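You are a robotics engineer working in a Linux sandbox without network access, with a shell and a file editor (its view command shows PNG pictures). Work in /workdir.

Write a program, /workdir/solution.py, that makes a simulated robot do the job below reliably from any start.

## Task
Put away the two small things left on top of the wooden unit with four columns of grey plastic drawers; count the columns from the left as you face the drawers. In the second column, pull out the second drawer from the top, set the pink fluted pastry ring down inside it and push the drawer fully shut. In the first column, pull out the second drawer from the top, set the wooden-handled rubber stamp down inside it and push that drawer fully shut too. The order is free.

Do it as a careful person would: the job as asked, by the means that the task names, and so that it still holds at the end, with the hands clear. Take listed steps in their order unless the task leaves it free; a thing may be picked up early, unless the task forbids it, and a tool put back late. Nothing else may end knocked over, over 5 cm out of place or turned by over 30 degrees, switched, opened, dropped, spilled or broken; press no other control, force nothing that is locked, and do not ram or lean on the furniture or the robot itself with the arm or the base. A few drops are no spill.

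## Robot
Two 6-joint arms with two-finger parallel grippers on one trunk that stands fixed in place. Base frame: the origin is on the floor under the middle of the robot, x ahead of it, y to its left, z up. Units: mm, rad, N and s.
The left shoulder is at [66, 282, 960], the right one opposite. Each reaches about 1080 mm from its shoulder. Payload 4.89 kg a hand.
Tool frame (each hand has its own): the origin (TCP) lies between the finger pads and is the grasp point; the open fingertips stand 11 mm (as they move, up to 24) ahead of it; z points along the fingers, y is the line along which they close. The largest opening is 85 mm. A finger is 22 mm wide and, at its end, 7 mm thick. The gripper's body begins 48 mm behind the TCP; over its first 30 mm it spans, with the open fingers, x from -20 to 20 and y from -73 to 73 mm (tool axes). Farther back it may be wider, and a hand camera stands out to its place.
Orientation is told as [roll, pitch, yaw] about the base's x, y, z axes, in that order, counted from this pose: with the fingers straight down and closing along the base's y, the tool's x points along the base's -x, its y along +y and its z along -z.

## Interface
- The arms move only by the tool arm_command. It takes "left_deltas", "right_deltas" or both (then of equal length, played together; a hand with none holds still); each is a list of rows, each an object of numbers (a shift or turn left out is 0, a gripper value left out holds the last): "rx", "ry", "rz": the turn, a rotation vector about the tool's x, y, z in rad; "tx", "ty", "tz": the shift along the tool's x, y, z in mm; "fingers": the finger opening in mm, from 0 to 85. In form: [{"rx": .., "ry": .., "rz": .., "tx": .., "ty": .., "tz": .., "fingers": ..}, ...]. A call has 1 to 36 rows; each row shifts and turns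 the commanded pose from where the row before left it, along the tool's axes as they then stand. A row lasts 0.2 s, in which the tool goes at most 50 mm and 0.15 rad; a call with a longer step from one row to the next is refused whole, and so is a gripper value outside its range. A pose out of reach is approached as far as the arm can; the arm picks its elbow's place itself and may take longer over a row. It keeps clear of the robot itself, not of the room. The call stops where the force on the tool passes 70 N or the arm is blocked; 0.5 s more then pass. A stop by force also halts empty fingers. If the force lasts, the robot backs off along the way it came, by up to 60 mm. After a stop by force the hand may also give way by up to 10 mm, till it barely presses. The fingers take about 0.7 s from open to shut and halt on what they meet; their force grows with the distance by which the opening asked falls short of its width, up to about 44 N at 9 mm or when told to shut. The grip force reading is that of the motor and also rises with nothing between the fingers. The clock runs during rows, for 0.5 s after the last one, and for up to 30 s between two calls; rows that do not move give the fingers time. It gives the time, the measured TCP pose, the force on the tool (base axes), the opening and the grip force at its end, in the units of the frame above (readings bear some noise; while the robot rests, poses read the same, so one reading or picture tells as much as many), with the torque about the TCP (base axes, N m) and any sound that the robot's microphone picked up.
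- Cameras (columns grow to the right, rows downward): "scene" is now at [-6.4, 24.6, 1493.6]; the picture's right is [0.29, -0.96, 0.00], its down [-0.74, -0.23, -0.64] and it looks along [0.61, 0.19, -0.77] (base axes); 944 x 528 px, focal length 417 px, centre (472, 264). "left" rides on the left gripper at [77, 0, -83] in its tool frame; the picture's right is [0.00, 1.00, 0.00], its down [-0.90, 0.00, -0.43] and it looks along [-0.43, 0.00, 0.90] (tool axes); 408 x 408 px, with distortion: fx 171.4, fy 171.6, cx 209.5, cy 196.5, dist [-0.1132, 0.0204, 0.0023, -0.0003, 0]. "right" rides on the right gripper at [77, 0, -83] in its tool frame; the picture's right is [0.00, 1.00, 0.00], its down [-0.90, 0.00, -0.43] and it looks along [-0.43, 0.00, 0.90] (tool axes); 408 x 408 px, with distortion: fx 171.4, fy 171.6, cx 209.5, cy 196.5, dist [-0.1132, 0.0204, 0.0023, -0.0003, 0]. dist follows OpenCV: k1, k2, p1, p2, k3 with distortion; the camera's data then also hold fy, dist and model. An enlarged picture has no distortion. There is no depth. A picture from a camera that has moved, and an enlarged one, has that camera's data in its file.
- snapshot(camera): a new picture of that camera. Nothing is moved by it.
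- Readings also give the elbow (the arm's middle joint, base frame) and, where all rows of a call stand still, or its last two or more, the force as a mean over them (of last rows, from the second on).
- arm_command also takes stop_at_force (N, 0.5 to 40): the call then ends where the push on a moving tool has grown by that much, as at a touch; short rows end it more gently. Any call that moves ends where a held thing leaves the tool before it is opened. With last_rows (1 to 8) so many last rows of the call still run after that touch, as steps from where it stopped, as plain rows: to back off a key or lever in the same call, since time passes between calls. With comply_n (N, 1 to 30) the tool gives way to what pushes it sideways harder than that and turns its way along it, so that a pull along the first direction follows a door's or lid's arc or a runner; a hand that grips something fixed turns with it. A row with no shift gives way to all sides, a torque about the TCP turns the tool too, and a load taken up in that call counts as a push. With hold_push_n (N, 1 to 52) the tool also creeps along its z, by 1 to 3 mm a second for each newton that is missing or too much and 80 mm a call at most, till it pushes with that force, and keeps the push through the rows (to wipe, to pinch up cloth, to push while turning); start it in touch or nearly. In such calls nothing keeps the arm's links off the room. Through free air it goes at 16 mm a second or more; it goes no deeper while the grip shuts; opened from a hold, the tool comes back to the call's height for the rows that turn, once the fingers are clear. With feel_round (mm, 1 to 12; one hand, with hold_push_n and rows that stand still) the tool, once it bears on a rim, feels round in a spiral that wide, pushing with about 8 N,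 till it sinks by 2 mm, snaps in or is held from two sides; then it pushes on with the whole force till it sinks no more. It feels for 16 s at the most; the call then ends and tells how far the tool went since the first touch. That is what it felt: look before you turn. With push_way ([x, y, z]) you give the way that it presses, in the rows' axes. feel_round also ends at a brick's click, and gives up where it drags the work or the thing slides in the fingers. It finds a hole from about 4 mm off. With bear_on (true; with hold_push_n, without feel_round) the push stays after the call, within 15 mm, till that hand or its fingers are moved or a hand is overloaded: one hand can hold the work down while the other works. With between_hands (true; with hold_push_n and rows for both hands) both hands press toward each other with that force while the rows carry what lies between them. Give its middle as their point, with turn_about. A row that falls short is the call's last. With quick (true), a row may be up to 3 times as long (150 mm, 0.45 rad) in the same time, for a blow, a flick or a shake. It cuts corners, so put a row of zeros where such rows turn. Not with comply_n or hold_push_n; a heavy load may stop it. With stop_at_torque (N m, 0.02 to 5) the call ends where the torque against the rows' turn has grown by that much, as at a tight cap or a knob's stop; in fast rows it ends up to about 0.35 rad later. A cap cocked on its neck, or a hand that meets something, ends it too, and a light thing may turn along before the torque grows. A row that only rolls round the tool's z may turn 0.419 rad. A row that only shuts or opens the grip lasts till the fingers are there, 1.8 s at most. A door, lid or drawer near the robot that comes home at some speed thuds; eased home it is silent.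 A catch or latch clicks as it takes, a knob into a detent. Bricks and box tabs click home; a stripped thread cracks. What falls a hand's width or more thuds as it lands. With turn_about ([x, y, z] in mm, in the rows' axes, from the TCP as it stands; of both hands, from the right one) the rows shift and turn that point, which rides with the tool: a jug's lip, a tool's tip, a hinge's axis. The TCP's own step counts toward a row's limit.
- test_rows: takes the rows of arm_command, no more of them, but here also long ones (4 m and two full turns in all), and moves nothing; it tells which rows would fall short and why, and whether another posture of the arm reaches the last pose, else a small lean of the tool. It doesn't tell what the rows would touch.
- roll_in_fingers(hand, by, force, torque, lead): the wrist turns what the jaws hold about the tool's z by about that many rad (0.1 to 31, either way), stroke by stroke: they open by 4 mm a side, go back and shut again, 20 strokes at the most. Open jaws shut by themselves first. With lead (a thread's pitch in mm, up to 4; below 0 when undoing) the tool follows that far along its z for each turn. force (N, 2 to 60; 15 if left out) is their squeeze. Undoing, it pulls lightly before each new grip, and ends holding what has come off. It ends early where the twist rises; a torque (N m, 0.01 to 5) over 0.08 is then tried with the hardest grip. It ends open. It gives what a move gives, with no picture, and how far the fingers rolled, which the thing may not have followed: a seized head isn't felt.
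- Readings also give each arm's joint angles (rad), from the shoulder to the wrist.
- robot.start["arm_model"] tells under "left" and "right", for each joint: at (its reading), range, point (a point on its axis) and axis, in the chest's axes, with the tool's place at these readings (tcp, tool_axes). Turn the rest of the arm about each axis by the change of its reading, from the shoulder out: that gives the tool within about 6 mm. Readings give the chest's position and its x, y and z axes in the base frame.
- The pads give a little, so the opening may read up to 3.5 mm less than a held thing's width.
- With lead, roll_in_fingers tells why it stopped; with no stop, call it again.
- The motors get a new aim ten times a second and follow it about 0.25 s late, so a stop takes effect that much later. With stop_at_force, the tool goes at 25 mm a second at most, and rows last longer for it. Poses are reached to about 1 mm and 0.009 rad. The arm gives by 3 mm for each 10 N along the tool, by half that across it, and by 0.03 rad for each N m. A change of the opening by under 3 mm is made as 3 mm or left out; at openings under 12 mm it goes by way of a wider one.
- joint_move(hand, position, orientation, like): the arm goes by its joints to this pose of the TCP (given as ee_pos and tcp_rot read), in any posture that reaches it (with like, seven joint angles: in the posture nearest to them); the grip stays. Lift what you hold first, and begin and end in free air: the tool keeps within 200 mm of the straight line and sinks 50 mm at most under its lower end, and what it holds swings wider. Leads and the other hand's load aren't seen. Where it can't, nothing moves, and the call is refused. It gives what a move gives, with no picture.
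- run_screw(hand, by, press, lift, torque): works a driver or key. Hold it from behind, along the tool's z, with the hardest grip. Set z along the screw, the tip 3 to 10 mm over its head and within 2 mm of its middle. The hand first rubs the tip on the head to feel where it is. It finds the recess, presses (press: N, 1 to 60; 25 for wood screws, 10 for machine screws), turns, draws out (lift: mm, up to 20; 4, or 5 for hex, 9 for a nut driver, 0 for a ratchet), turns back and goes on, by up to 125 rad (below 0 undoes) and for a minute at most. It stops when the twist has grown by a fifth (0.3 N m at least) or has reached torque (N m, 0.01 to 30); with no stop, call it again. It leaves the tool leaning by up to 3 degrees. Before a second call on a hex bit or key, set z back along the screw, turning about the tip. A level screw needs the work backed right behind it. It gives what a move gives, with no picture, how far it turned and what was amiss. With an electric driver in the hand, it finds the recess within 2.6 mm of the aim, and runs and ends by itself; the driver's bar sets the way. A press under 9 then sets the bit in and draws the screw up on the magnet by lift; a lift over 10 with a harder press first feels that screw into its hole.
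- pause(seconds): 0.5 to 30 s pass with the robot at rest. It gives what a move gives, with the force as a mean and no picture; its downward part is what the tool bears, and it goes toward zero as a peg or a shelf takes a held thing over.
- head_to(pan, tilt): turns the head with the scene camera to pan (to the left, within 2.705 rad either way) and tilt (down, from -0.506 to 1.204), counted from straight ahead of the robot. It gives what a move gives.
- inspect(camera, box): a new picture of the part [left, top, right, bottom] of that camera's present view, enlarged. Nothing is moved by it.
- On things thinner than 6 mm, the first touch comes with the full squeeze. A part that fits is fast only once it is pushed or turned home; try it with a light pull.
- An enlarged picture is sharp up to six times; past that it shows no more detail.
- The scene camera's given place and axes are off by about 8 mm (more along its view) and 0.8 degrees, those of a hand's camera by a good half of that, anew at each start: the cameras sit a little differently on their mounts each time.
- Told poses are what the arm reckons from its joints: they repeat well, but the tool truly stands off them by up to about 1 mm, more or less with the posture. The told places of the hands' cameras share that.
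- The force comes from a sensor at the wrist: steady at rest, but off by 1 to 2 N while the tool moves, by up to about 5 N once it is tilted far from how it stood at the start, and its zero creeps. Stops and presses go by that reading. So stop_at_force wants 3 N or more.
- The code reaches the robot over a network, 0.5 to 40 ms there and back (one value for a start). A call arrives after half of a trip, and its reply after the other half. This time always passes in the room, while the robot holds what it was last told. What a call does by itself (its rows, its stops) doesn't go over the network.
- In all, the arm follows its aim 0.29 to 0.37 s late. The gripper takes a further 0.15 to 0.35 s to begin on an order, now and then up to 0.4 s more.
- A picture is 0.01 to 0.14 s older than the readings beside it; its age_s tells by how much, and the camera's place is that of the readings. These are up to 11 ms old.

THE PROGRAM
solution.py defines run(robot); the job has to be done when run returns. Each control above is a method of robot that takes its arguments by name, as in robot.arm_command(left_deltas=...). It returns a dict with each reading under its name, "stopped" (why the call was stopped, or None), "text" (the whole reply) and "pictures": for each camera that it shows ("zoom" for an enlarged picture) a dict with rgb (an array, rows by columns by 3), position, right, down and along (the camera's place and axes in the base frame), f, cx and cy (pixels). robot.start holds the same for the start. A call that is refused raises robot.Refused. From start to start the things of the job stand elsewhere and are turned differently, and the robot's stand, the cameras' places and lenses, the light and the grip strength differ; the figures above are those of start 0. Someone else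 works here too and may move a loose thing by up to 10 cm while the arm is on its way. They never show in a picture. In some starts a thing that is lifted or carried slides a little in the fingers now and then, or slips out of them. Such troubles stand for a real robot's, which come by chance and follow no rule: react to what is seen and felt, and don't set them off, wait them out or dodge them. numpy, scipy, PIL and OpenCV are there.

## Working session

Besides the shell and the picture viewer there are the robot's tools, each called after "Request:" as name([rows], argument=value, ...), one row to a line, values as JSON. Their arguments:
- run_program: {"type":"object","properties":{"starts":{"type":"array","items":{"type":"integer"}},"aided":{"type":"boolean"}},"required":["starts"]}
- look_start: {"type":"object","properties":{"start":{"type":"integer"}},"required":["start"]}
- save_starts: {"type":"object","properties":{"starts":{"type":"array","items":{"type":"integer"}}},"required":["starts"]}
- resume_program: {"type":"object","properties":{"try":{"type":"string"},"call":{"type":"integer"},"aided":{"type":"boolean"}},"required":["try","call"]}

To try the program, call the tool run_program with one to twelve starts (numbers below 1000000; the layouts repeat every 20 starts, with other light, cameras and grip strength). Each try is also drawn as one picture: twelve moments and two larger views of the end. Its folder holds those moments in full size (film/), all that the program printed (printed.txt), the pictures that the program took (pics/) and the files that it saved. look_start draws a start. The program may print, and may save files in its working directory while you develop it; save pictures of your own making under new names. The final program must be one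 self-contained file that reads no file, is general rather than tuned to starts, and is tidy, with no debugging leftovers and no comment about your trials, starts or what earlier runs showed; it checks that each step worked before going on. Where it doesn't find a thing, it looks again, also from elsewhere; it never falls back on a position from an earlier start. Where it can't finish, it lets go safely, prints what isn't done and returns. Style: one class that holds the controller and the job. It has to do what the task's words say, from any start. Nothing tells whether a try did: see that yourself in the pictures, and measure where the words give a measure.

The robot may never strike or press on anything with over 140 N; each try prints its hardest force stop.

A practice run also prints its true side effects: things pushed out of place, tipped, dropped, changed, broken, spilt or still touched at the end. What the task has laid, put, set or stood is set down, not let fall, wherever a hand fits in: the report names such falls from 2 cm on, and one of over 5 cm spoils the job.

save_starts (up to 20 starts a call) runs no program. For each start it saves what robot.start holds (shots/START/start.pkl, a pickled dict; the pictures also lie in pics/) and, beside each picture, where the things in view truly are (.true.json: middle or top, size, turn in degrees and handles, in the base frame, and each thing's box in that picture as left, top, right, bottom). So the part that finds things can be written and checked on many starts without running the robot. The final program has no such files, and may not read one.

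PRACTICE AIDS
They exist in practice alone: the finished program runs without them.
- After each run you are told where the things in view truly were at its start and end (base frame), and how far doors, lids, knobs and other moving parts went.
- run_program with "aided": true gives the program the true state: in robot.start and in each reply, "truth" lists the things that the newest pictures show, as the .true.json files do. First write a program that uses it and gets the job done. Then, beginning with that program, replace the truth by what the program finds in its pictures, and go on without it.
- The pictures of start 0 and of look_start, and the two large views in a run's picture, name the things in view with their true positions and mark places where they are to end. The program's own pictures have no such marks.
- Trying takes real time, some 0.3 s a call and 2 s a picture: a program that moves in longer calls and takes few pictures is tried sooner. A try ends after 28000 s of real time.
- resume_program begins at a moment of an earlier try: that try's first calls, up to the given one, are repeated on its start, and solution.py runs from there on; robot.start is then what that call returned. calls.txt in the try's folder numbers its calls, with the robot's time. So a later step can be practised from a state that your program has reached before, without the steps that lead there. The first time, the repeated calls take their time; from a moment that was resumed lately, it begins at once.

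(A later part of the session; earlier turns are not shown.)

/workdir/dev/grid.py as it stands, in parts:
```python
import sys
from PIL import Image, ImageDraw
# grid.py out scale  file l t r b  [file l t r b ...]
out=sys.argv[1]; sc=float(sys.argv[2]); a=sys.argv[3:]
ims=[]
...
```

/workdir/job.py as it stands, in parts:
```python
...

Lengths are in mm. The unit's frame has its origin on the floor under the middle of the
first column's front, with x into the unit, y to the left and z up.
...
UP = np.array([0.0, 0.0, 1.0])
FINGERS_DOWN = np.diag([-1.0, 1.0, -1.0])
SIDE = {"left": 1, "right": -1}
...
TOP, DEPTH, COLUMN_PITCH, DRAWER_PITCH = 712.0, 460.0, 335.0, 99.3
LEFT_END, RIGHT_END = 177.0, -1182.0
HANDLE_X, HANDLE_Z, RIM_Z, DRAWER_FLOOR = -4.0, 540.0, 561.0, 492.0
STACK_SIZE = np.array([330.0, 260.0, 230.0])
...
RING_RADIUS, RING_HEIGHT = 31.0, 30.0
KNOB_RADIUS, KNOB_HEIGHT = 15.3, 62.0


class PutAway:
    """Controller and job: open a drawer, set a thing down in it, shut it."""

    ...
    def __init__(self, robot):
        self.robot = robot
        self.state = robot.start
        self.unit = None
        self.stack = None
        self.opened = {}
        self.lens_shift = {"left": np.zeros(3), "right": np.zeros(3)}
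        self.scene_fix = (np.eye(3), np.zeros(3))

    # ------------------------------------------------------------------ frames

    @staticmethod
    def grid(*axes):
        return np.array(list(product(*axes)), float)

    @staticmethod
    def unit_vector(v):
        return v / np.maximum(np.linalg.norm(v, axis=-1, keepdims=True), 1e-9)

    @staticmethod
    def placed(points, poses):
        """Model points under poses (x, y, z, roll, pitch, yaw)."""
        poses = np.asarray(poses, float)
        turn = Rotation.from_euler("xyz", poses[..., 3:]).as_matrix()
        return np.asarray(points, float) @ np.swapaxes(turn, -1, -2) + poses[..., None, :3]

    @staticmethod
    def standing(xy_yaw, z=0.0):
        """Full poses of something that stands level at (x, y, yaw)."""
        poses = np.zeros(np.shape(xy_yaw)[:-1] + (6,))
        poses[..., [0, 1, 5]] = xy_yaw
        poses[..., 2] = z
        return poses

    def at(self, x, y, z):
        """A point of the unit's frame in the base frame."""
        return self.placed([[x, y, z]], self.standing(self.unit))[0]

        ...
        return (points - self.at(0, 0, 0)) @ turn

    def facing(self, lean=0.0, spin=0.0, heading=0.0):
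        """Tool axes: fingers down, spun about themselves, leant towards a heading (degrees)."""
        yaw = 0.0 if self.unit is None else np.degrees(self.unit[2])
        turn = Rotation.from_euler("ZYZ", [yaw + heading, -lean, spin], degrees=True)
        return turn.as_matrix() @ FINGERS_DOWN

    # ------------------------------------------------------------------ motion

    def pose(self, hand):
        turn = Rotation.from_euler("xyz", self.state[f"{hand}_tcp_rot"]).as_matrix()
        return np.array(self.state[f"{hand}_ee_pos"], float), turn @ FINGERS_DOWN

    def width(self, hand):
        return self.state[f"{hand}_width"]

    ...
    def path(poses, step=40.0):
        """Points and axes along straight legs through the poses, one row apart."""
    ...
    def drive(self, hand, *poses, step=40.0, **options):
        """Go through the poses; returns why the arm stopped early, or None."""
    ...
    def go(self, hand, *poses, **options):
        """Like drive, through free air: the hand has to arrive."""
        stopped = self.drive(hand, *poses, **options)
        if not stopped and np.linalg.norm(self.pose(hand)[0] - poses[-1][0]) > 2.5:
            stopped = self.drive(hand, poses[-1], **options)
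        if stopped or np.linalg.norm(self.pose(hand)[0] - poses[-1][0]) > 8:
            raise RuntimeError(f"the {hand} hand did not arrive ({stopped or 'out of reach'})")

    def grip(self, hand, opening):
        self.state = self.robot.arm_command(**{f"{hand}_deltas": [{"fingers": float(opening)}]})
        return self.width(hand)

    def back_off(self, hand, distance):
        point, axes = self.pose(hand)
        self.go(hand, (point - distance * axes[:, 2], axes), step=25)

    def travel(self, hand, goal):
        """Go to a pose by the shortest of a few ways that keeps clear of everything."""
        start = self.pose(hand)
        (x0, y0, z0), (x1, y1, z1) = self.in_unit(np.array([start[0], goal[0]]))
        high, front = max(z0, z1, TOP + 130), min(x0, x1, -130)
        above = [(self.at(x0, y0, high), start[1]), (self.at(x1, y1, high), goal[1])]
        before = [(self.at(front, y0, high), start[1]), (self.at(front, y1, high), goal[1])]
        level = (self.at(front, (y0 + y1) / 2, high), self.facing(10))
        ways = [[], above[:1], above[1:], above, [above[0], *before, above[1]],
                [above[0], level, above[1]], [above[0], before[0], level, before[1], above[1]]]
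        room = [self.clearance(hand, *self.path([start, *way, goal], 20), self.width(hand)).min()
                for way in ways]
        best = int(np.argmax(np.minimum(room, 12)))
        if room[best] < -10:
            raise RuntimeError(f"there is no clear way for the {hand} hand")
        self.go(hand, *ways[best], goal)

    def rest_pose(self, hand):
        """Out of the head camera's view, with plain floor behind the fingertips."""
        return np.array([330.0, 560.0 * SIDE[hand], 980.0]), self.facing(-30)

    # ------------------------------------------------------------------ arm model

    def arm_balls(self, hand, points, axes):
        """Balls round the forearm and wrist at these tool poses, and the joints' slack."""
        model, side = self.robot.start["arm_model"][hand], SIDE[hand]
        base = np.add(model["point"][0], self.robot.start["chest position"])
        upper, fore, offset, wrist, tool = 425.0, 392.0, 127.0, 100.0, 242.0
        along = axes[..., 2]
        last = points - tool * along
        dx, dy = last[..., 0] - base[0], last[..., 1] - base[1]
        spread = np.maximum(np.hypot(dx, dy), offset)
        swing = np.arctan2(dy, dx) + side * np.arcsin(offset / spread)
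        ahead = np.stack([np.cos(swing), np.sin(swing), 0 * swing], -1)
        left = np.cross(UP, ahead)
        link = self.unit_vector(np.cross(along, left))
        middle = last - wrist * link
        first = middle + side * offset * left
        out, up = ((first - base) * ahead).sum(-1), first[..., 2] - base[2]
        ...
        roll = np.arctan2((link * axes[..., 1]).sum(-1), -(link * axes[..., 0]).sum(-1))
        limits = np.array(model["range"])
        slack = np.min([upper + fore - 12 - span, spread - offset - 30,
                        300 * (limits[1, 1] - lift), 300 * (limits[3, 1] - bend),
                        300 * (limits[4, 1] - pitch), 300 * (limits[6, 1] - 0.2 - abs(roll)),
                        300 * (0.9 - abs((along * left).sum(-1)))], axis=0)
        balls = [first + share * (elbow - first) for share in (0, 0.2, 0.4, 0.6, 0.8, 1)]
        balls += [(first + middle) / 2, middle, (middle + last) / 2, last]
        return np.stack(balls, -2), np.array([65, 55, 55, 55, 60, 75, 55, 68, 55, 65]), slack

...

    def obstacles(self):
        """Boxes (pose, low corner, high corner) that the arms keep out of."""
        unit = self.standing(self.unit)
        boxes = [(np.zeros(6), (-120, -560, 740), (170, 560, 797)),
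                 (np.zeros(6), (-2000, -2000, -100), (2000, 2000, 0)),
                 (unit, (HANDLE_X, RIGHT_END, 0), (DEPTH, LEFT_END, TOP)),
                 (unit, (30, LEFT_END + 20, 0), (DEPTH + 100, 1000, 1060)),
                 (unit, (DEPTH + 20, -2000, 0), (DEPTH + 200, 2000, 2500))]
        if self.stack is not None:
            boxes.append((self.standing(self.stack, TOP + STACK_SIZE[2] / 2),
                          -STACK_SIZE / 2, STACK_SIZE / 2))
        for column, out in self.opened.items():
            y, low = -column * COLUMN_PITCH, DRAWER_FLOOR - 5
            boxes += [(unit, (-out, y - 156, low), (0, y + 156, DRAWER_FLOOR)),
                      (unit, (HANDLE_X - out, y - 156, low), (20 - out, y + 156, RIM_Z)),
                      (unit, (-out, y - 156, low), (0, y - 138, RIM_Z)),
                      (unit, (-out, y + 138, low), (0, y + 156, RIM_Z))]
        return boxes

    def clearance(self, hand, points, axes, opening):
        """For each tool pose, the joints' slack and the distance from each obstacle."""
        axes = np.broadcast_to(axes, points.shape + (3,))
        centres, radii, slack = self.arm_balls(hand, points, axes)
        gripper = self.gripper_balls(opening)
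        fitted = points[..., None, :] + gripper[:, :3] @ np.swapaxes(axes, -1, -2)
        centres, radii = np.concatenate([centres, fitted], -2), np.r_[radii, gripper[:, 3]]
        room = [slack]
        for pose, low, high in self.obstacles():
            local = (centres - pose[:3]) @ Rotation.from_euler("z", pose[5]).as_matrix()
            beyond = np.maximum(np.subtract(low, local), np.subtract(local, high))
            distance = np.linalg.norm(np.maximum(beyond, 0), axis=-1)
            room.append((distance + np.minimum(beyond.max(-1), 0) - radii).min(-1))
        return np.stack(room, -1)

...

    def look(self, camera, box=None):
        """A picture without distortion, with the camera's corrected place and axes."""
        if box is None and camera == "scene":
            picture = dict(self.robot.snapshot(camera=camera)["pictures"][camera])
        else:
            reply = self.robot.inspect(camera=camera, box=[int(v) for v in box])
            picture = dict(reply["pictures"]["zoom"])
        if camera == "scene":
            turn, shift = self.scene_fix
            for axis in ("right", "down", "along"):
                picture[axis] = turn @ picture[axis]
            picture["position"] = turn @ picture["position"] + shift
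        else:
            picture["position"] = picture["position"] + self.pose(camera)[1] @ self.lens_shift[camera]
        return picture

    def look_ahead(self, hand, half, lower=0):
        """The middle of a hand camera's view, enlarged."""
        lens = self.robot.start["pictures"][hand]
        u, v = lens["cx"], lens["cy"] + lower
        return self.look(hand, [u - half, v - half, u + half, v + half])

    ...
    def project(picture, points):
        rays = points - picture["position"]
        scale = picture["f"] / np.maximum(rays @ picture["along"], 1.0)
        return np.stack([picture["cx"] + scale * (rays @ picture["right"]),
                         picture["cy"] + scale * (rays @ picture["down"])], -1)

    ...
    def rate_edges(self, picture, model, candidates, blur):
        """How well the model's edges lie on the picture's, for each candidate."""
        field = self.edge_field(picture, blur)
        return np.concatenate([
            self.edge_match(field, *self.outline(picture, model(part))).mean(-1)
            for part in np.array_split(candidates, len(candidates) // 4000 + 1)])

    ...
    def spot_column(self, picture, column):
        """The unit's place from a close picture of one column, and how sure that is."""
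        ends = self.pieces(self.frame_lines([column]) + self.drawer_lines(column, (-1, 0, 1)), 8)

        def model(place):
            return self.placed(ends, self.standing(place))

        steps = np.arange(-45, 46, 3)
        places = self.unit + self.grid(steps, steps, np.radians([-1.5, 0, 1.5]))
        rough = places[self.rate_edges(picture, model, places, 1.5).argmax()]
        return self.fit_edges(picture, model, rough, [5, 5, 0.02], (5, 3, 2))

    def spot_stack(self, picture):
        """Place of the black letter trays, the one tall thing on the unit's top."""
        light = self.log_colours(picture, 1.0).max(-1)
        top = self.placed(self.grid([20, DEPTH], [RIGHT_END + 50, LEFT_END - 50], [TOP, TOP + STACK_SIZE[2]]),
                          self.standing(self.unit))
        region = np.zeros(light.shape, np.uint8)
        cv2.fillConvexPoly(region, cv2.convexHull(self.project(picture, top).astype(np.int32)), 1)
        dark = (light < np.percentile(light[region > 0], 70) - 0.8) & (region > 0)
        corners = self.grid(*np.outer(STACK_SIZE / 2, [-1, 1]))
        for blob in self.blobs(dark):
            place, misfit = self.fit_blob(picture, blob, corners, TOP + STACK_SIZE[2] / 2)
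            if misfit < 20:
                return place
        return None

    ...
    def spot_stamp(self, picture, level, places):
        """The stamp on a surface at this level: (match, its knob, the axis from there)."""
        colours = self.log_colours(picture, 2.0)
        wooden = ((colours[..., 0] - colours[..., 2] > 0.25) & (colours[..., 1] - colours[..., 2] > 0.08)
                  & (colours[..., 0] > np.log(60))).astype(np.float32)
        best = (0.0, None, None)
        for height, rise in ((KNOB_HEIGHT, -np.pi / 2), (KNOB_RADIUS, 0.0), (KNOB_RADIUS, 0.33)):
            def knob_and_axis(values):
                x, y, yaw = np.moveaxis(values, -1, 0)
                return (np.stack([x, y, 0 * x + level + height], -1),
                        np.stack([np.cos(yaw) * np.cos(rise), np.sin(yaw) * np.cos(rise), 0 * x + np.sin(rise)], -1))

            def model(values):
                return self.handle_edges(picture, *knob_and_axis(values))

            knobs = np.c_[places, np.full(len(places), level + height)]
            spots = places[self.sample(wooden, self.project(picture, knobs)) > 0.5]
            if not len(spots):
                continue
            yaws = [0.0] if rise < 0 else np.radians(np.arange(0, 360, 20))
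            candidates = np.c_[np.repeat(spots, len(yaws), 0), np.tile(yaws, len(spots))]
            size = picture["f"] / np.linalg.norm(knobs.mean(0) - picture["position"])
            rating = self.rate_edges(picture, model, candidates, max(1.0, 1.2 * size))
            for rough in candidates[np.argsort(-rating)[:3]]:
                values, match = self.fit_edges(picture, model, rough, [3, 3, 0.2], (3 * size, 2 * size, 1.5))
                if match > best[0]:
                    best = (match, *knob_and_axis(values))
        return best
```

```bash
cd /workdir && python3 - <<'EOF'
s=open('job.py').read()
def sub(a,b,new):
    global s
    i=s.index(a); j=s.index(b,i) if b else len(s)
    s=s[:i]+new+s[j:]
sub('Lengths are in mm.','"""\nfrom','''Lengths are in mm. Once the unit is found, all places are told in its frame: the origin is on
the floor under the middle of the first column's front, x runs into the unit, y to the left.
''')
sub('        self.unit = None','    # ------------------------------------------------------------------ frames','''        self.frame = (np.eye(3), np.zeros(3))        # the unit's axes and origin, for the arms
        self.head_frame = (np.eye(3), np.zeros(3))   # the same as the head camera sees them
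        self.lens_shift = {"left": np.zeros(3), "right": np.zeros(3)}
        self.stack = None                            # (x, y, yaw) of the letter trays
        self.opened = {}                             # column: how far its drawer is out

''')
sub('    def at(self','    # ------------------------------------------------------------------ motion','''    @staticmethod
    def shifted(frame, pose):
        """The frame that has this pose within the given one."""
        axes, origin = frame
        return axes @ Rotation.from_euler("xyz", pose[3:]).as_matrix(), origin + axes @ pose[:3]

    @staticmethod
    def facing(lean, spin=0.0, heading=0.0):
        """Tool axes: fingers down, spun about themselves, leant towards a heading (degrees)."""
        angles = np.stack(np.broadcast_arrays(heading, -lean, spin), -1)
        return Rotation.from_euler("ZYZ", angles, degrees=True).as_matrix() @ FINGERS_DOWN

''')
sub('    def pose(self','    def width','''    def pose(self, hand):
        axes, origin = self.frame
        turn = Rotation.from_euler("xyz", self.state[f"{hand}_tcp_rot"]).as_matrix()
        return (self.state[f"{hand}_ee_pos"] - origin) @ axes, axes.T @ turn @ FINGERS_DOWN

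''')
sub('    def travel(','    # ------------------------------------------------------------------ arm model','''    def travel(self, hand, goal):
        """Go to a pose by the shortest of a few ways that keeps clear of everything."""
        start = self.pose(hand)
        (x0, y0, z0), (x1, y1, z1) = start[0], goal[0]
        high, front = max(z0, z1, TOP + 130), min(x0, x1, -130)
        above = [(np.array([x0, y0, high]), start[1]), (np.array([x1, y1, high]), goal[1])]
        before = [(np.array([front, y0, high]), start[1]), (np.array([front, y1, high]), goal[1])]
        level = (np.array([front, (y0 + y1) / 2, high]), self.facing(10))
        ways = [[], above[:1], above[1:], above, [above[0], *before, above[1]],
                [above[0], level, above[1]], [above[0], before[0], level, before[1], above[1]]]
        room = [self.clearance(hand, *self.path([start, *way, goal], 20), self.width(hand)).min()
                for way in ways]
        best = int(np.argmax(np.minimum(room, min(max(room), 20) - 2)))
        if room[best] < -10:
            raise RuntimeError(f"there is no clear way for the {hand} hand")
        self.go(hand, *ways[best], goal)

    def rest_pose(self, hand):
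        """Out of the head camera's view, with plain floor behind the fingertips."""
        axes, origin = self.frame
        return ([330.0, 560.0 * SIDE[hand], 980.0] - origin) @ axes, axes.T @ self.facing(-30)

''')
s=s.replace('''        along = axes[..., 2]
        last = points - tool * along
''','''        turn, origin = self.frame
        points, axes = points @ turn.T + origin, turn @ axes
        along = axes[..., 2]
        last = points - tool * along
''')
s=s.replace("return np.stack(balls, -2), np.array([65","return (np.stack(balls, -2) - origin) @ turn, np.array([65")
sub('    def obstacles(','    def clearance','''    def obstacles(self):
        """Boxes (place, low corner, high corner) that the arms keep out of."""
        turn, origin = self.frame
        robot = np.r_[(-origin @ turn)[:2], -np.arctan2(turn[1, 0], turn[0, 0])]
        unit = np.zeros(3)
        boxes = [(robot, (-120, -560, 740), (170, 560, 797)),                  # mounting plate
                 (unit, (-2000, -2000, -100), (2000, 2000, 0)),                # floor
                 (unit, (DEPTH + 20, -2000, 0), (DEPTH + 200, 2000, 2500)),    # wall
                 (unit, (30, LEFT_END + 20, 0), (DEPTH + 100, 1000, 1060)),    # drying rack
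                 (unit, (HANDLE_X, RIGHT_END, 0), (DEPTH, LEFT_END, TOP))]
        if self.stack is not None:
            low = (-STACK_SIZE[0] / 2, -STACK_SIZE[1] / 2, TOP)
            boxes.append((self.stack, low, low + STACK_SIZE))
        for column, out in self.opened.items():
            drawer, low = np.array([-out, -column * COLUMN_PITCH, 0]), DRAWER_FLOOR - 5
            boxes += [(drawer, (0, -156, low), (out, 156, DRAWER_FLOOR)),
                      (drawer, (HANDLE_X, -156, low), (20, 156, RIM_Z)),
                      (drawer, (0, -156, low), (out, -138, RIM_Z)),
                      (drawer, (0, 138, low), (out, 156, RIM_Z))]
        return boxes

''')
s=s.replace('''        for pose, low, high in self.obstacles():
            local = (centres - pose[:3]) @ Rotation.from_euler("z", pose[5]).as_matrix()
''','''        for (x, y, yaw), low, high in self.obstacles():
            local = (centres - [x, y, 0]) @ Rotation.from_euler("z", yaw).as_matrix()
''')
sub('    def look(self','    def look_ahead','''    def look(self, camera, box):
        """A part of a camera's view without distortion, with the camera's place and axes."""
        reply = self.robot.inspect(camera=camera, box=[int(v) for v in box])
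        picture = dict(reply["pictures"]["zoom"])
        axes, origin = self.head_frame if camera == "scene" else self.frame
        picture["position"] = (picture["position"] - origin) @ axes
        for name in ("right", "down", "along"):
            picture[name] = picture[name] @ axes
        if camera != "scene":
            picture["position"] += self.pose(camera)[1] @ self.lens_shift[camera]
        return picture

''')
s=s.replace("places = self.unit + self.grid(steps","places = self.grid(steps")
s=s.replace('''        top = self.placed(self.grid([20, DEPTH], [RIGHT_END + 50, LEFT_END - 50], [TOP, TOP + STACK_SIZE[2]]),
                          self.standing(self.unit))
''','''        top = self.grid([20, DEPTH], [RIGHT_END + 50, LEFT_END - 50], [TOP, TOP + STACK_SIZE[2]])
''')
sub('            yaws = [0.0] if rise','            for rough in','''            size = picture["f"] / np.linalg.norm(knobs.mean(0) - picture["position"])
            blur = max(1.0, 1.2 * size)
            candidates = np.c_[spots, np.zeros(len(spots))]
            rating = self.rate_edges(picture, model, candidates, blur)
            if rise >= 0:
                yaws = np.radians(np.arange(0, 360, 15))
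                spots = spots[np.argsort(-rating)[:300]]
                candidates = np.c_[np.repeat(spots, len(yaws), 0), np.tile(yaws, len(spots))]
                rating = self.rate_edges(picture, model, candidates, blur)
''')
s+='''
    def spot(self, thing, picture):
        """The best sighting of the thing on the unit's top or in an open drawer, or None."""
        surfaces = [(TOP, self.grid(np.arange(-5, DEPTH, 3), np.arange(RIGHT_END, LEFT_END, 3)))]
        for column, out in self.opened.items():
            across = np.arange(-140, 141, 3) - column * COLUMN_PITCH
            surfaces.append((DRAWER_FLOOR, self.grid(np.arange(25 - out, 100, 3), across)))
        find, least = (self.spot_ring, 0.4) if thing == "ring" else (self.spot_stamp, 0.42)
        best = None
        for level, places in surfaces:
            pixels = self.project(picture, np.c_[places, np.full(len(places), level + 30)])
            places = places[((pixels > 0) & (pixels < picture["rgb"].shape[1::-1])).all(1)]
            match, point, axis = find(picture, level, places) if len(places) else (0, None, None)
            if match > least:
                least, best = match, {"point": point, "axis": axis, "level": level, "match": match}
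        return best

    def survey(self):
        """Find the unit and the letter trays with the head camera, both arms out of its way."""
        for hand in SIDE:
            point, axes = self.pose(hand)
            self.go(hand, (np.minimum(point, [480, np.inf, np.inf]), axes), self.rest_pose(hand))
        height, width = self.robot.start["pictures"]["scene"]["rgb"].shape[:2]
        for pan, tilt in ((0.0, 0.8), (0.25, 0.7), (-0.25, 0.9)):
            self.state = self.robot.head_to(pan=pan, tilt=tilt)
            pose, match = self.spot_unit(self.look("scene", (0, 0, width, height)))
            if match > 0.3:
                break
        else:
            raise RuntimeError("the drawer unit was not found")
        self.head_frame = self.shifted(self.head_frame, pose)
        self.frame = self.shifted(self.frame, self.standing(pose[[0, 1, 5]]))
        self.overview = self.look("scene", (0, 0, width, height))
        self.stack = self.spot_stack(self.overview)

    def views(self, hand, column):
        """Pictures of the top and of the open drawer: the head camera's first, then the hand's."""
        self.travel(hand, self.rest_pose(hand))
        middle = -column * COLUMN_PITCH
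        strips = sorted(np.arange(-20, RIGHT_END, -480), key=lambda y: abs(y - middle))
        regions = [self.grid([-10, DEPTH], [y - 260, y + 260], [TOP, TOP + 80]) for y in strips]
        regions.insert(1, self.grid([-300, 20], [middle - 170, middle + 170], [DRAWER_FLOOR, RIM_Z]))
        limit = self.overview["rgb"].shape[1::-1]
        for region in regions:
            pixels = np.clip(self.project(self.overview, region), 0, limit)
            if np.ptp(pixels, axis=0).min() > 20:
                yield self.look("scene", [*pixels.min(0), *pixels.max(0)])
        for x, y, z, lean in ((-90, 0, 700, 5), (-60, 0, 900, 20), (-90, -220, 900, 20), (-90, 120, 980, 30)):
            pose = (np.array([x, middle + y, z], float), self.facing(lean))
            if self.clearance(hand, *pose, self.width(hand)).min() > 5:
                self.travel(hand, pose)
                yield self.look_ahead(hand, 140, lower=-30)

    def search(self, thing, hand, column):
        for picture in self.views(hand, column):
            seen = self.spot(thing, picture)
            if seen:
                return seen
        raise RuntimeError(f"the {thing} was not found")

    # ------------------------------------------------------------------ the drawers

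    def settle_frame(self, hand, column):
        """Make the unit's place exact with a close look at the column."""
        y = -column * COLUMN_PITCH
        for point in ((-120, y, 680), (-140, y - 30 * SIDE[hand], 720)):
            self.travel(hand, (np.array(point, float), self.facing(45)))
            place, match = self.spot_column(self.look_ahead(hand, 150, lower=-20), column)
            if match > 0.3:
                self.frame = self.shifted(self.frame, self.standing(place))
                return
        raise RuntimeError("the drawers were not made out from close by")

    def pull(self, hand, column, out, widths):
        """Close the fingers on the drawer's front and draw it out that far."""
        if not widths[0] < self.grip(hand, 0) < widths[1]:
            return False
        start, axes = self.pose(hand)
        before = self.opened.get(column, 0)
        stopped = self.drive(hand, (start - [out - before, 0, 0], axes), step=15)
        self.opened[column] = before + start[0] - self.pose(hand)[0][0]
        return not stopped and widths[0] < self.width(hand) < widths[1]

    def pushing_pose(self, column, out):
        """The shut fingertips on the handle of a drawer that is this far out."""
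        axes = self.facing(np.interp(out, [80, 160], [38, 14]))
        corner = np.array([HANDLE_X - out, -column * COLUMN_PITCH, HANDLE_Z])
        return corner - axes @ [-11, 0, 24], axes

    def open_drawer(self, hand, column):
        """Pinch handle and rim for the first part of the way, then hold the front from above."""
        y = -column * COLUMN_PITCH
        flat, steep = self.facing(62, 90 * SIDE[hand]), self.facing(10, 90 * SIDE[hand])
        pinch, hold = np.array([-9, y, 553.0]), np.array([4.5, y, 556.0])
        out = 240
        while out > 160 and min(self.clearance(hand, hold - [out, 0, 0], steep, 56).min(),
                                self.clearance(hand, *self.pushing_pose(column, out + 25), 0).min()) < 5:
            out -= 10
        self.grip(hand, 48)
        self.settle_frame(hand, column)
        self.travel(hand, (pinch - 60 * flat[:, 2], flat))
        self.go(hand, (pinch - 25 * flat[:, 2], flat))
        self.drive(hand, (pinch, flat), step=5, stop_at_force=8)
        done = self.pull(hand, column, 90, (29, 38))
        self.grip(hand, 56 if done else 48)
        if done:
            self.go(hand, (hold - [self.opened[column], 0, 0], steep))
            done = self.pull(hand, column, out, (12, 26))
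            self.grip(hand, 56)
        self.back_off(hand, 70)
        return done

    def shut_drawer(self, hand, column):
        """Push the drawer with the fingertips until it meets its stop; true if that is at home."""
        out = self.opened[column]
        self.grip(hand, 0)
        point, axes = self.pushing_pose(column, out + 25)
        self.travel(hand, (point + 70 * UP, axes))
        self.go(hand, (point, axes), step=10, stop_at_force=10)
        self.drive(hand, *[self.pushing_pose(column, o) for o in (160, 80, 25) if o < out], step=12)
        stopped = self.drive(hand, self.pushing_pose(column, -12), step=3, stop_at_force=10)
        left = self.pushing_pose(column, 0)[0][0] - self.pose(hand)[0][0]
        self.back_off(hand, 60)
        if stopped and left < 4:
            del self.opened[column]
            return True
        self.opened[column] = max(left, 0)
        return False

    # ------------------------------------------------------------------ the things

    def route(self, seen, column, axes, spot):
        """Tool points from taking the thing to setting it down, over the top or the drawer all along."""
        along = axes[..., 2]
        point, level = seen["point"], seen["level"]
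        drop = 24 * abs(along[..., 2]) + 11 * abs(axes[..., 2, 0]) + 5
        depth = np.maximum(4, (level + drop - point[2]) / abs(along[..., 2]))
        y = -column * COLUMN_PITCH
        way = [point[:2], (spot, y)]
        if level == TOP:
            edge = min(point[0], 20)
            way[1:1] = [(edge, point[1]), (edge, np.clip(point[1], y - 90, y + 90))]
        floor = point[2] - level + DRAWER_FLOOR
        places = [point, *[(*xy, point[2] + 25) for xy in way], (spot, y, floor)]
        return np.array(places) - (depth[..., None] * along)[..., None, :]

    def plan(self, thing, seen, hand, column):
        """The hand's axes and the place in the drawer that leave the most room on the whole way."""
        upright = abs(seen["axis"][2]) > 0.9
        spins = (0, -25, 25) if thing == "stamp" and upright else (0,)
        lean, spin, heading = self.grid(np.arange(-35, 56, 10), spins, np.arange(-135, 136, 10)).T
        axes = self.facing(lean, spin, heading)
        awkward = 0.3 * ((lean - 15) / 30) ** 2 + 0.1 * (heading / 90) ** 2 + 0.2 * abs(spin) / 25
        if not upright:
            awkward += 30 * (axes[:, :, 1] @ seen["axis"]) ** 2
        best = (np.inf, None, None)
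        for spot in (-110, -90, -70):
            stops = self.route(seen, column, axes, spot)
            clear = HOVER * axes[:, None, :, 2]
            stops = np.concatenate([stops[:, :1] - clear, stops, stops[:, -1:] - clear], 1)
            points = np.concatenate([stops] + [stops[:, :-1] + s * np.diff(stops, axis=1) for s in (0.33, 0.67)], 1)
            room = self.clearance(hand, points, axes[:, None], OPENING[thing]).min(1)
            cost = awkward + np.exp(-np.maximum(room, -50) / 10).sum(1) + 100 * (room.min(1) < -2)
            if cost.min() < best[0]:
                best = (cost.min(), axes[cost.argmin()], spot)
        if best[0] > 100:
            raise RuntimeError(f"the {hand} hand cannot get at the {thing}")
        return best[1:]

    def close_in(self, thing, seen, hand, column):
        """Bring the hand over the thing until a look from there finds it in place."""
        for _ in range(6):
            axes, spot = self.plan(thing, seen, hand, column)
            self.travel(hand, (self.route(seen, column, axes, spot)[0] - HOVER * axes[:, 2], axes))
            now = self.spot(thing, self.look_ahead(hand, 110, lower=-20))
            if now and np.linalg.norm(now["point"] - seen["point"]) < 10 and abs(now["axis"] @ seen["axis"]) > 0.95:
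                return axes, self.route(now, column, axes, spot)
            seen = now or self.search(thing, hand, column)
        raise RuntimeError(f"the {thing} was not found where it had been seen")

    def holds(self, thing, hand):
        return abs(self.width(hand) - GRIP_WIDTH[thing]) < 9

    def transfer(self, thing, seen, hand, column):
        """Take the thing and set it down in the drawer; false if it was missed or lost."""
        self.grip(hand, OPENING[thing])
        axes, route = self.close_in(thing, seen, hand, column)
        self.go(hand, (route[0] - 50 * axes[:, 2], axes), step=20)
        done = not self.drive(hand, (route[0], axes), step=5, stop_at_force=5)
        if done:
            self.grip(hand, 0)
            done = self.holds(thing, hand)
        if done:
            way = [*route[1:-1], route[-1] + 25 * UP]
            done = not self.drive(hand, *[(point, axes) for point in way], step=20) and self.holds(thing, hand)
        if done:
            self.drive(hand, (route[-1] - 15 * UP, axes), step=3, stop_at_force=4)
            done = self.holds(thing, hand)
        self.grip(hand, OPENING[thing])
        self.back_off(hand, HOVER)
        return done

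    # ------------------------------------------------------------------ the job

    def put_away(self, thing, hand, column):
        self.calibrate(hand)
        seen = self.search(thing, hand, column)
        if not any(self.open_drawer(hand, column) for _ in range(3)):
            raise RuntimeError("the drawer did not open")
        for _ in range(6):
            done = self.transfer(thing, seen, hand, column)
            seen = self.spot(thing, self.look_ahead(hand, 110, lower=-20)) or self.search(thing, hand, column)
            if done and seen["level"] == DRAWER_FLOOR:
                break
        else:
            raise RuntimeError(f"the {thing} could not be set down in its drawer")
        if not any(self.shut_drawer(hand, column) for _ in range(3)):
            raise RuntimeError("the drawer did not shut")
        self.travel(hand, self.rest_pose(hand))

    def run(self):
        self.survey()
        for job in self.JOBS:
            self.put_away(*job)


def run(robot):
    PutAway(robot).run()
'''
s=s.replace('''KNOB_RADIUS, KNOB_HEIGHT = 15.3, 62.0
''','''KNOB_RADIUS, KNOB_HEIGHT = 15.3, 62.0
GRIP_WIDTH = {"ring": 2 * RING_RADIUS, "stamp": 2 * KNOB_RADIUS}
OPENING = {"ring": 85.0, "stamp": 56.0}
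HOVER = 90.0
''')
open('job.py','w').write(s)
EOF
cat > dev/wrap.py <<'EOF'


import pickle, time, traceback
class Dev(PutAway):
    USE_TRUTH = True
    def __init__(self, robot):
        super().__init__(robot); self.log=[]; self.truth={}
        me=self
        class R:
            start=robot.start; Refused=robot.Refused
            def __getattr__(s,n):
                def f(**k):
                    r=getattr(robot,n)(**k); me.note(r)
                    if n=='arm_command':
                        h='left' if 'left_deltas' in k else 'right'
                        ax,o=me.frame
                        print(f"  {r['time']:.0f}s {h[0]} n{len(k[h+'_deltas'])}",((r[h+'_ee_pos']-o)@ax).round(1),'F',r[h+'_force'],'w',r[h+'_width'],(r['stopped'] or '')[:110],[l for l in r['text'].split('\n') if 'sound' in l.lower()] or '')
                    return r
                return f
        self.robot=R(); self.note(robot.start)
    def note(self,r):
        for t in r.get('truth',None) or []: self.truth[t['name']]=t
    def origin(self):
        if 'first column fifth drawer' not in self.truth: return None
        t=self.truth['first column fifth drawer']; return np.array([t['handles'][0][0]+t['now'],t['handles'][0][1],0.0]).round(-1)*[1,0,0]+[0,t['handles'][0][1],0]
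    def look(self,camera,box):
        p=super().look(camera,box)
        self.log.append(dict(camera=camera,picture=p,frame=self.frame,head_frame=self.head_frame,lens={k:v.copy() for k,v in self.lens_shift.items()},state={k:v for k,v in self.state.items() if k not in('pictures','truth')},truth=dict(self.truth),origin=self.origin(),opened=dict(self.opened),why=[f.name for f in traceback.extract_stack()][-4:-1],stack=self.stack))
        return p
    def calibrate(self,hand,*a):
        m=super().calibrate(hand,*a); print('calibrate',hand,self.lens_shift[hand].round(1),m); return m
    def spot_unit(self,picture):
        pose,m=super().spot_unit(picture); print('unit',pose[:3].round(1),np.degrees(pose[3:]).round(2),round(m,2),'true',self.origin()); return pose,m
    def spot_stack(self,picture):
        r=super().spot_stack(picture); print('stack',None if r is None else (r*[1,1,57.3]).round(1))
        return np.array([203,-363,np.radians(-82)]) if self.USE_TRUTH else r
    def spot_column(self,picture,column):
        place,m=super().spot_column(picture,column)
        f=self.shifted(self.frame,self.standing(place)); print('column',column,f[1].round(1),np.degrees(f[0][1,0]).round(2),round(m,2),'true',self.origin())
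        if self.USE_TRUTH: self.frame=(np.eye(3),self.origin()); return np.zeros(3),1
        return place,m
    def spot(self,thing,picture):
        t0=time.process_time(); r=super().spot(thing,picture)
        t=self.truth.get({'ring':'fluted pastry cutter','stamp':'rubber stamp'}[thing]); tr=None
        if t and self.origin() is not None:
            p=np.array(t['handles'][0] if thing=='stamp' else t['centre'],float)-self.origin()+[0,0,thing=='stamp']
            tr=dict(point=p,axis=UP*(1 if thing=='ring' else -1),level=TOP if p[2]>700 else DRAWER_FLOOR,match=1)
        print('spot',thing,r and (r['point'].round(1),r['axis'].round(2),round(r['match'],2)),'true',tr and (tr['point'],t['tilt']),'cpu',round(time.process_time()-t0,1))
        return tr if self.USE_TRUTH else r
    def plan(self,*a):
        t0=time.process_time(); r=super().plan(*a); print('plan z',r[0][:,2].round(2),'y',r[0][:,1].round(2),r[1:],'cpu',round(time.process_time()-t0,1)); return r
def run(robot):
    np.set_printoptions(suppress=True)
    d=Dev(robot)
    try: d.run()
    finally:
        pickle.dump(d.log,open('log.pkl','wb'))
EOF
cat job.py dev/wrap.py > solution.py
```

```text
(no output)
```

Request:
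run_program(starts=[0], aided=true)

```text
start 0: the program crashed; ended at 92 s after 48 calls; force stops 0; side effects: none; picture: runs/005_start0/film.png
truly, at the start (base frame, mm): second column fifth drawer middle [980.0, -57.0, 508.0], slid to 0.0 (shut 0.0, open 320.0); fluted pastry cutter middle [820.0, -290.0, 727.0], turned 0.0 degrees; first column fifth drawer middle [980.0, 278.0, 508.0], slid to 0.0 (shut 0.0, open 320.0); rubber stamp middle [823.0, 303.0, 751.0], turned 11.0 degrees; letter tray middle [973.0, -85.0, 919.0], turned -82.0 degrees; letter tray middle [973.0, -86.0, 873.0], turned -82.0 degrees; letter tray middle [973.0, -85.0, 827.0], turned -82.0 degrees; letter tray middle [973.0, -86.0, 781.0], turned -82.0 degrees; letter tray middle [973.0, -85.0, 735.0], turned -82.0 degrees
truly, at the end (base frame, mm): second column fifth drawer middle [980.0, -57.0, 508.0], slid to -0.0 (shut 0.0, open 320.0); fluted pastry cutter middle [940.0, -56.0, 507.0], turned 0.0 degrees; first column fifth drawer middle [980.0, 278.0, 508.0], slid to 0.0 (shut 0.0, open 320.0); rubber stamp middle [823.0, 303.0, 751.0], turned 11.0 degrees; first column fifth drawer top [988.0, 278.0, 492.0], turned -90.0 degrees; drawing paper sheet middle [973.0, 281.0, 712.0], its own corners [[823.0, 366.0, 712.0], [844.0, 167.0, 712.0], [1123.0, 196.0, 712.0], [1102.0, 395.0, 712.0]], 100% lying open; first column top drawer middle [980.0, 278.0, 607.0], slid to 0.0 (shut 0.0, open 320.0); first column fourth drawer middle [980.0, 278.0, 408.0], slid to 0.0 (shut 0.0, open 320.0)
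truly, parts that move: second column fifth drawer slides from 0 (shut) to 320 (open) mm: 0 at the start, 0 to 238.3 on the way, -0 at the end; first column fifth drawer slides from 0 (shut) to 320 (open) mm: 0 at the start, 0 to 0 on the way, 0 at the end; second column top drawer slides from 0 (shut) to 320 (open) mm: 0 at the start, 0 to 0 on the way, 0 at the end; second column fourth drawer slides from 0 (shut) to 320 (open) mm: 0 at the start, 0 to 0 on the way, 0 at the end; second column third drawer slides from 0 (shut) to 320 (open) mm: 0 at the start, 0 to 0 on the way, 0 at the end; first column top drawer slides from 0 (shut) to 320 (open) mm: 0 at the start, 0 to 0 on the way, 0 at the end; third column top drawer slides from 0 (shut) to 320 (open) mm: 0 at the start, 0 to 0 on the way, 0 at the end; third column fifth drawer slides from 0 (shut) to 320 (open) mm: 0 at the start, 0 to 0 on the way, 0 at the end
 [0.2, -0.5, -0.7] w 85.2  
spot stamp (array([ 47.6,  23.3, 774. ]), array([ 0.,  0., -1.]), np.float64(0.77)) true (array([ 53.,  25., 774.]), 0) cpu 1.1
  89s l n1 [-440.4  282.3  979.9] F [0.2, -0.5, -0.7] w 48.4  
  92s l n14 [-120.2   -0.6  679.4] F [-0.5, 0.8, 0.4] w 48.4  
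Traceback (most recent call last):
  File "solution.py", line 796, in run
    try: d.run()
         ~~~~~^^
  File "solution.py", line 737, in run
    self.put_away(*job)
    ~~~~~~~~~~~~~^^^^^^
  File "solution.py", line 721, in put_away
    if not any(self.open_drawer(hand, column) for _ in range(3)):
           ~~~^^^^^^^^^^^^^^^^^^^^^^^^^^^^^^^^^^^^^^^^^^^^^^^^^^
  File "solution.py", line 721, in <genexpr>
    if not any(self.open_drawer(hand, column) for _ in range(3)):
               ~~~~~~~~~~~~~~~~^^^^^^^^^^^^^^
  File "solution.py", line 613, in open_drawer
    self.settle_frame(hand, column)
    ~~~~~~~~~~~~~~~~~^^^^^^^^^^^^^^
  File "solution.py", line 581, in settle_frame
    place, match = self.spot_column(self.look_ahead(hand, 150, lower=-20), column)
                                    ~~~~~~~~~~~~~~~^^^^^^^^^^^^^^^^^^^^^^
  File "solution.py", line 258, in look_ahead
    return self.look(hand, [u - half, v - half, u + half, v + half])
           ~~~~~~~~~^^^^^^^^^^^^^^^^^^^^^^^^^^^^^^^^^^^^^^^^^^^^^^^^
  File "solution.py", line 769, in look
    self.log.append(dict(camera=camera,picture=p,frame=self.frame,head_frame=self.head_frame,lens={k:v.copy() for k,v in self.lens_shift.items()},state={k:v for k,v in self.state.items() if k not in('pictures','truth')},truth=dict(self.truth),origin=self.origin(),opened=dict(self.opened),why=[f.name for f in traceback.extract_stack()][-4:-1],stack=self.stack))
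                                                                                                                                                                                                                                                          ~~~~~~~~~~~^^
  File "solution.py", line 766, in origin
    t=self.truth['first column fifth drawer']; return np.array([t['handles'][0][0]+t['now'],t['handles'][0][1],0.0]).round(-1)*[1,0,0]+[0,t['handles'][0][1],0]
                                                                ~^^^^^^^^^^^
KeyError: 'handles'
```

```bash
cd /workdir && cut -c1-210 runs/005_start0/printed.txt | head -62; ls runs/005_start0; python3 - <<'EOF'
s=open('dev/wrap.py').read()
s=s.replace("for t in r.get('truth',None) or []: self.truth[t['name']]=t","for t in r.get('truth',None) or []:\n            if 'centre' in t: self.truth[t['name']]=t")
s=s.replace("round(r['match'],2)","float(round(r['match'],2))")
open('dev/wrap.py','w').write(s)
EOF
cat job.py dev/wrap.py > solution.py
```

```text
  3s l n10 [329.6 559.8 980.5] F [0.1, -1.2, -0.9] w 85.2  
  6s r n15 [ 329.6 -560.   979.9] F [0.2, 1.5, 0.3] w 85.2  
unit [795.1 279.2  -5. ] [-0.28 -0.21  0.28] 0.71 true [770. 278.   0.]
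stack [ 203.6 -365.6   97.5]
calibrate right [-3.   0.2 18.5] 0.5740486412645377
  11s r n1 [-469.4 -837.   980. ] F [0.8, 1.8, 0.1] w 85.2  
spot ring (array([  45.8, -570. ,  727. ]), array([0., 0., 1.]), np.float64(0.82)) true (array([  50., -568.,  727.]), 0) cpu 0.1
  12s r n1 [-469.3 -837.1  980. ] F [0.8, 1.7, 0.2] w 48.4  
  17s r n18 [-121.3 -334.7  678.6] F [-0.6, -2.2, 0.4] w 48.4  
column 1 [790.4 283.4   0. ] -2.77 0.47 true [770. 278.   0.]
  21s r n14 [ -61.5 -334.5  581. ] F [0.6, -2.9, 1.4] w 48.4  
  21s r n1 [ -31.2 -335.5  564.7] F [-0.2, -2.8, 0.8] w 48.4  
  23s r n6 [  -9.  -334.8  552.6] F [0.0, -2.8, 0.7] w 48.4  
  25s r n1 [  -9.7 -334.8  551.7] F [-3.4, -2.3, 0.3] w 33.6  
  27s r n7 [ -98.7 -334.7  551.9] F [0.0, -2.3, 0.7] w 33.6  
  28s r n1 [ -98.6 -334.7  553.1] F [0.7, -2.8, 0.3] w 56.4  
  31s r n8 [ -84.6 -334.9  555.5] F [0.1, -0.3, 0.0] w 56.4  
  32s r n1 [ -84.7 -334.9  555.7] F [2.6, 1.1, 1.3] w 19.6  
  35s r n11 [-235.5 -334.6  555.6] F [3.4, 0.6, 7.2] w 19.6  
  37s r n1 [-235.6 -334.6  555.9] F [0.5, -0.3, 0.5] w 56.9  
  38s r n3 [-248.1 -334.5  621.1] F [0.4, -0.3, -0.3] w 56.4  
  39s r n1 [-244.9 -334.5  625.2] F [0.1, 0.5, -0.2] w 56.4  
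  41s r n1 [-244.9 -334.5  625.2] F [0.2, 0.3, -0.3] w 85.2  
plan z [ 0.23  0.11 -0.97] y [-0.42  0.91  0.  ] (-70,) cpu 0.5
  45s r n17 [  24.5 -580.5  829.7] F [0.5, -0.1, 0.2] w 85.2  
spot ring (array([  51.4, -568.2,  727. ]), array([0., 0., 1.]), np.float64(0.86)) true (array([  50., -568.,  727.]), 0) cpu 0.1
  46s r n2 [  35.2 -575.   791.6] F [0.4, -0.6, 0.0] w 85.2  
  49s r n11 [  45.8 -570.3  743.4] F [-0.9, -0.6, -0.3] w 85.2  
  51s r n1 [  45.8 -570.4  743.5] F [-0.9, -0.6, -0.1] w 61.6  
  58s r n31 [ -72.3 -334.9  548.6] F [0.3, -0.6, 0.6] w 61.6  
  61s r n14 [ -72.8 -335.8  523.6] F [0.5, -0.4, 0.8] w 61.6 stopped in row 11 (right hand): the force on the tool changed by as much as was asked; the commanded pose now  
  62s r n1 [ -72.9 -335.8  523.6] F [0.2, -0.2, -0.1] w 85.2  
  64s r n4 [ -94.  -345.9  610.4] F [0.5, 0.2, 0.6] w 85.2  
spot ring (array([ -66.3, -333.6,  507. ]), array([0., 0., 1.]), np.float64(0.74)) true (array([ -68., -334.,  507.]), 0) cpu 0.1
  66s r n1 [ -94.  -345.8  610.3] F [0.2, 0.2, 0.6] w 0.0  
  68s r n5 [-285.7 -335.6  630.7] F [0.7, 0.2, -0.2] w 0.0  
  71s r n8 [-285.4 -335.2  560.6] F [0.6, -0.3, 0.4] w 0.0  
  76s r n21 [ -52.4 -335.6  551.7] F [-2.2, -1.5, 0.6] w 0.0  
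  79s r n13 [ -27.5 -335.5  552.5] F [-1.4, -1.2, 0.7] w 0.0 stopped in row 12 (right hand): the force on the tool changed by as much as was asked; the commanded pose now  
  80s r n3 [ -63.9 -334.9  599.3] F [0.4, -1.7, -0.3] w 0.0  
  84s r n19 [-442.4 -838.6  978.2] F [0.5, 1.2, -0.1] w 0.0  
  85s r n1 [-440.2 -837.6  980.2] F [0.7, 1.9, 0.0] w 0.0  
calibrate left [ 4.1  3.5 -2.1] 0.6471049592771685
  86s l n1 [-440.4  282.3  979.9] F [0.2, -0.5, -0.7] w 85.2  
spot stamp (array([ 47.6,  23.3, 774. ]), array([ 0.,  0., -1.]), np.float64(0.77)) true (array([ 53.,  25., 774.]), 0) cpu 1.1
  89s l n1 [-440.4  282.3  979.9] F [0.2, -0.5, -0.7] w 48.4  
  92s l n14 [-120.2   -0.6  679.4] F [-0.5, 0.8, 0.4] w 48.4  
Traceback (most recent call last):
  File "solution.py", line 796, in run
    try: d.run()
         ~~~~~^^
  File "solution.py", line 737, in run
    self.put_away(*job)
    ~~~~~~~~~~~~~^^^^^^
  File "solution.py", line 721, in put_away
    if not any(self.open_drawer(hand, column) for _ in range(3)):
           ~~~^^^^^^^^^^^^^^^^^^^^^^^^^^^^^^^^^^^^^^^^^^^^^^^^^^
  File "solution.py", line 721, in <genexpr>
calls.txt
film
film.png
log.pkl
pics
printed.txt
solution.py
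```

```bash
cd /workdir && python3 - <<'EOF'
s=open('dev/wrap.py').read()
s=s.replace("    d=Dev(robot)\n","    import sys\n    out=sys.stdout; sys.stdout=open('trace.txt','w',buffering=1)\n    d=Dev(robot)\n")
s=s.replace("    try: d.run()\n    finally:\n","    try: d.run()\n    except Exception as e:\n        traceback.print_exc(file=sys.stdout); print('FAILED',repr(e),file=out)\n    finally:\n        sys.stdout=out\n")
open('dev/wrap.py','w').write(s)
EOF
cat job.py dev/wrap.py > solution.py; df -h /workdir | tail -1
```

```text
/dev/vda        252G  1.5G   80G   2% /
```

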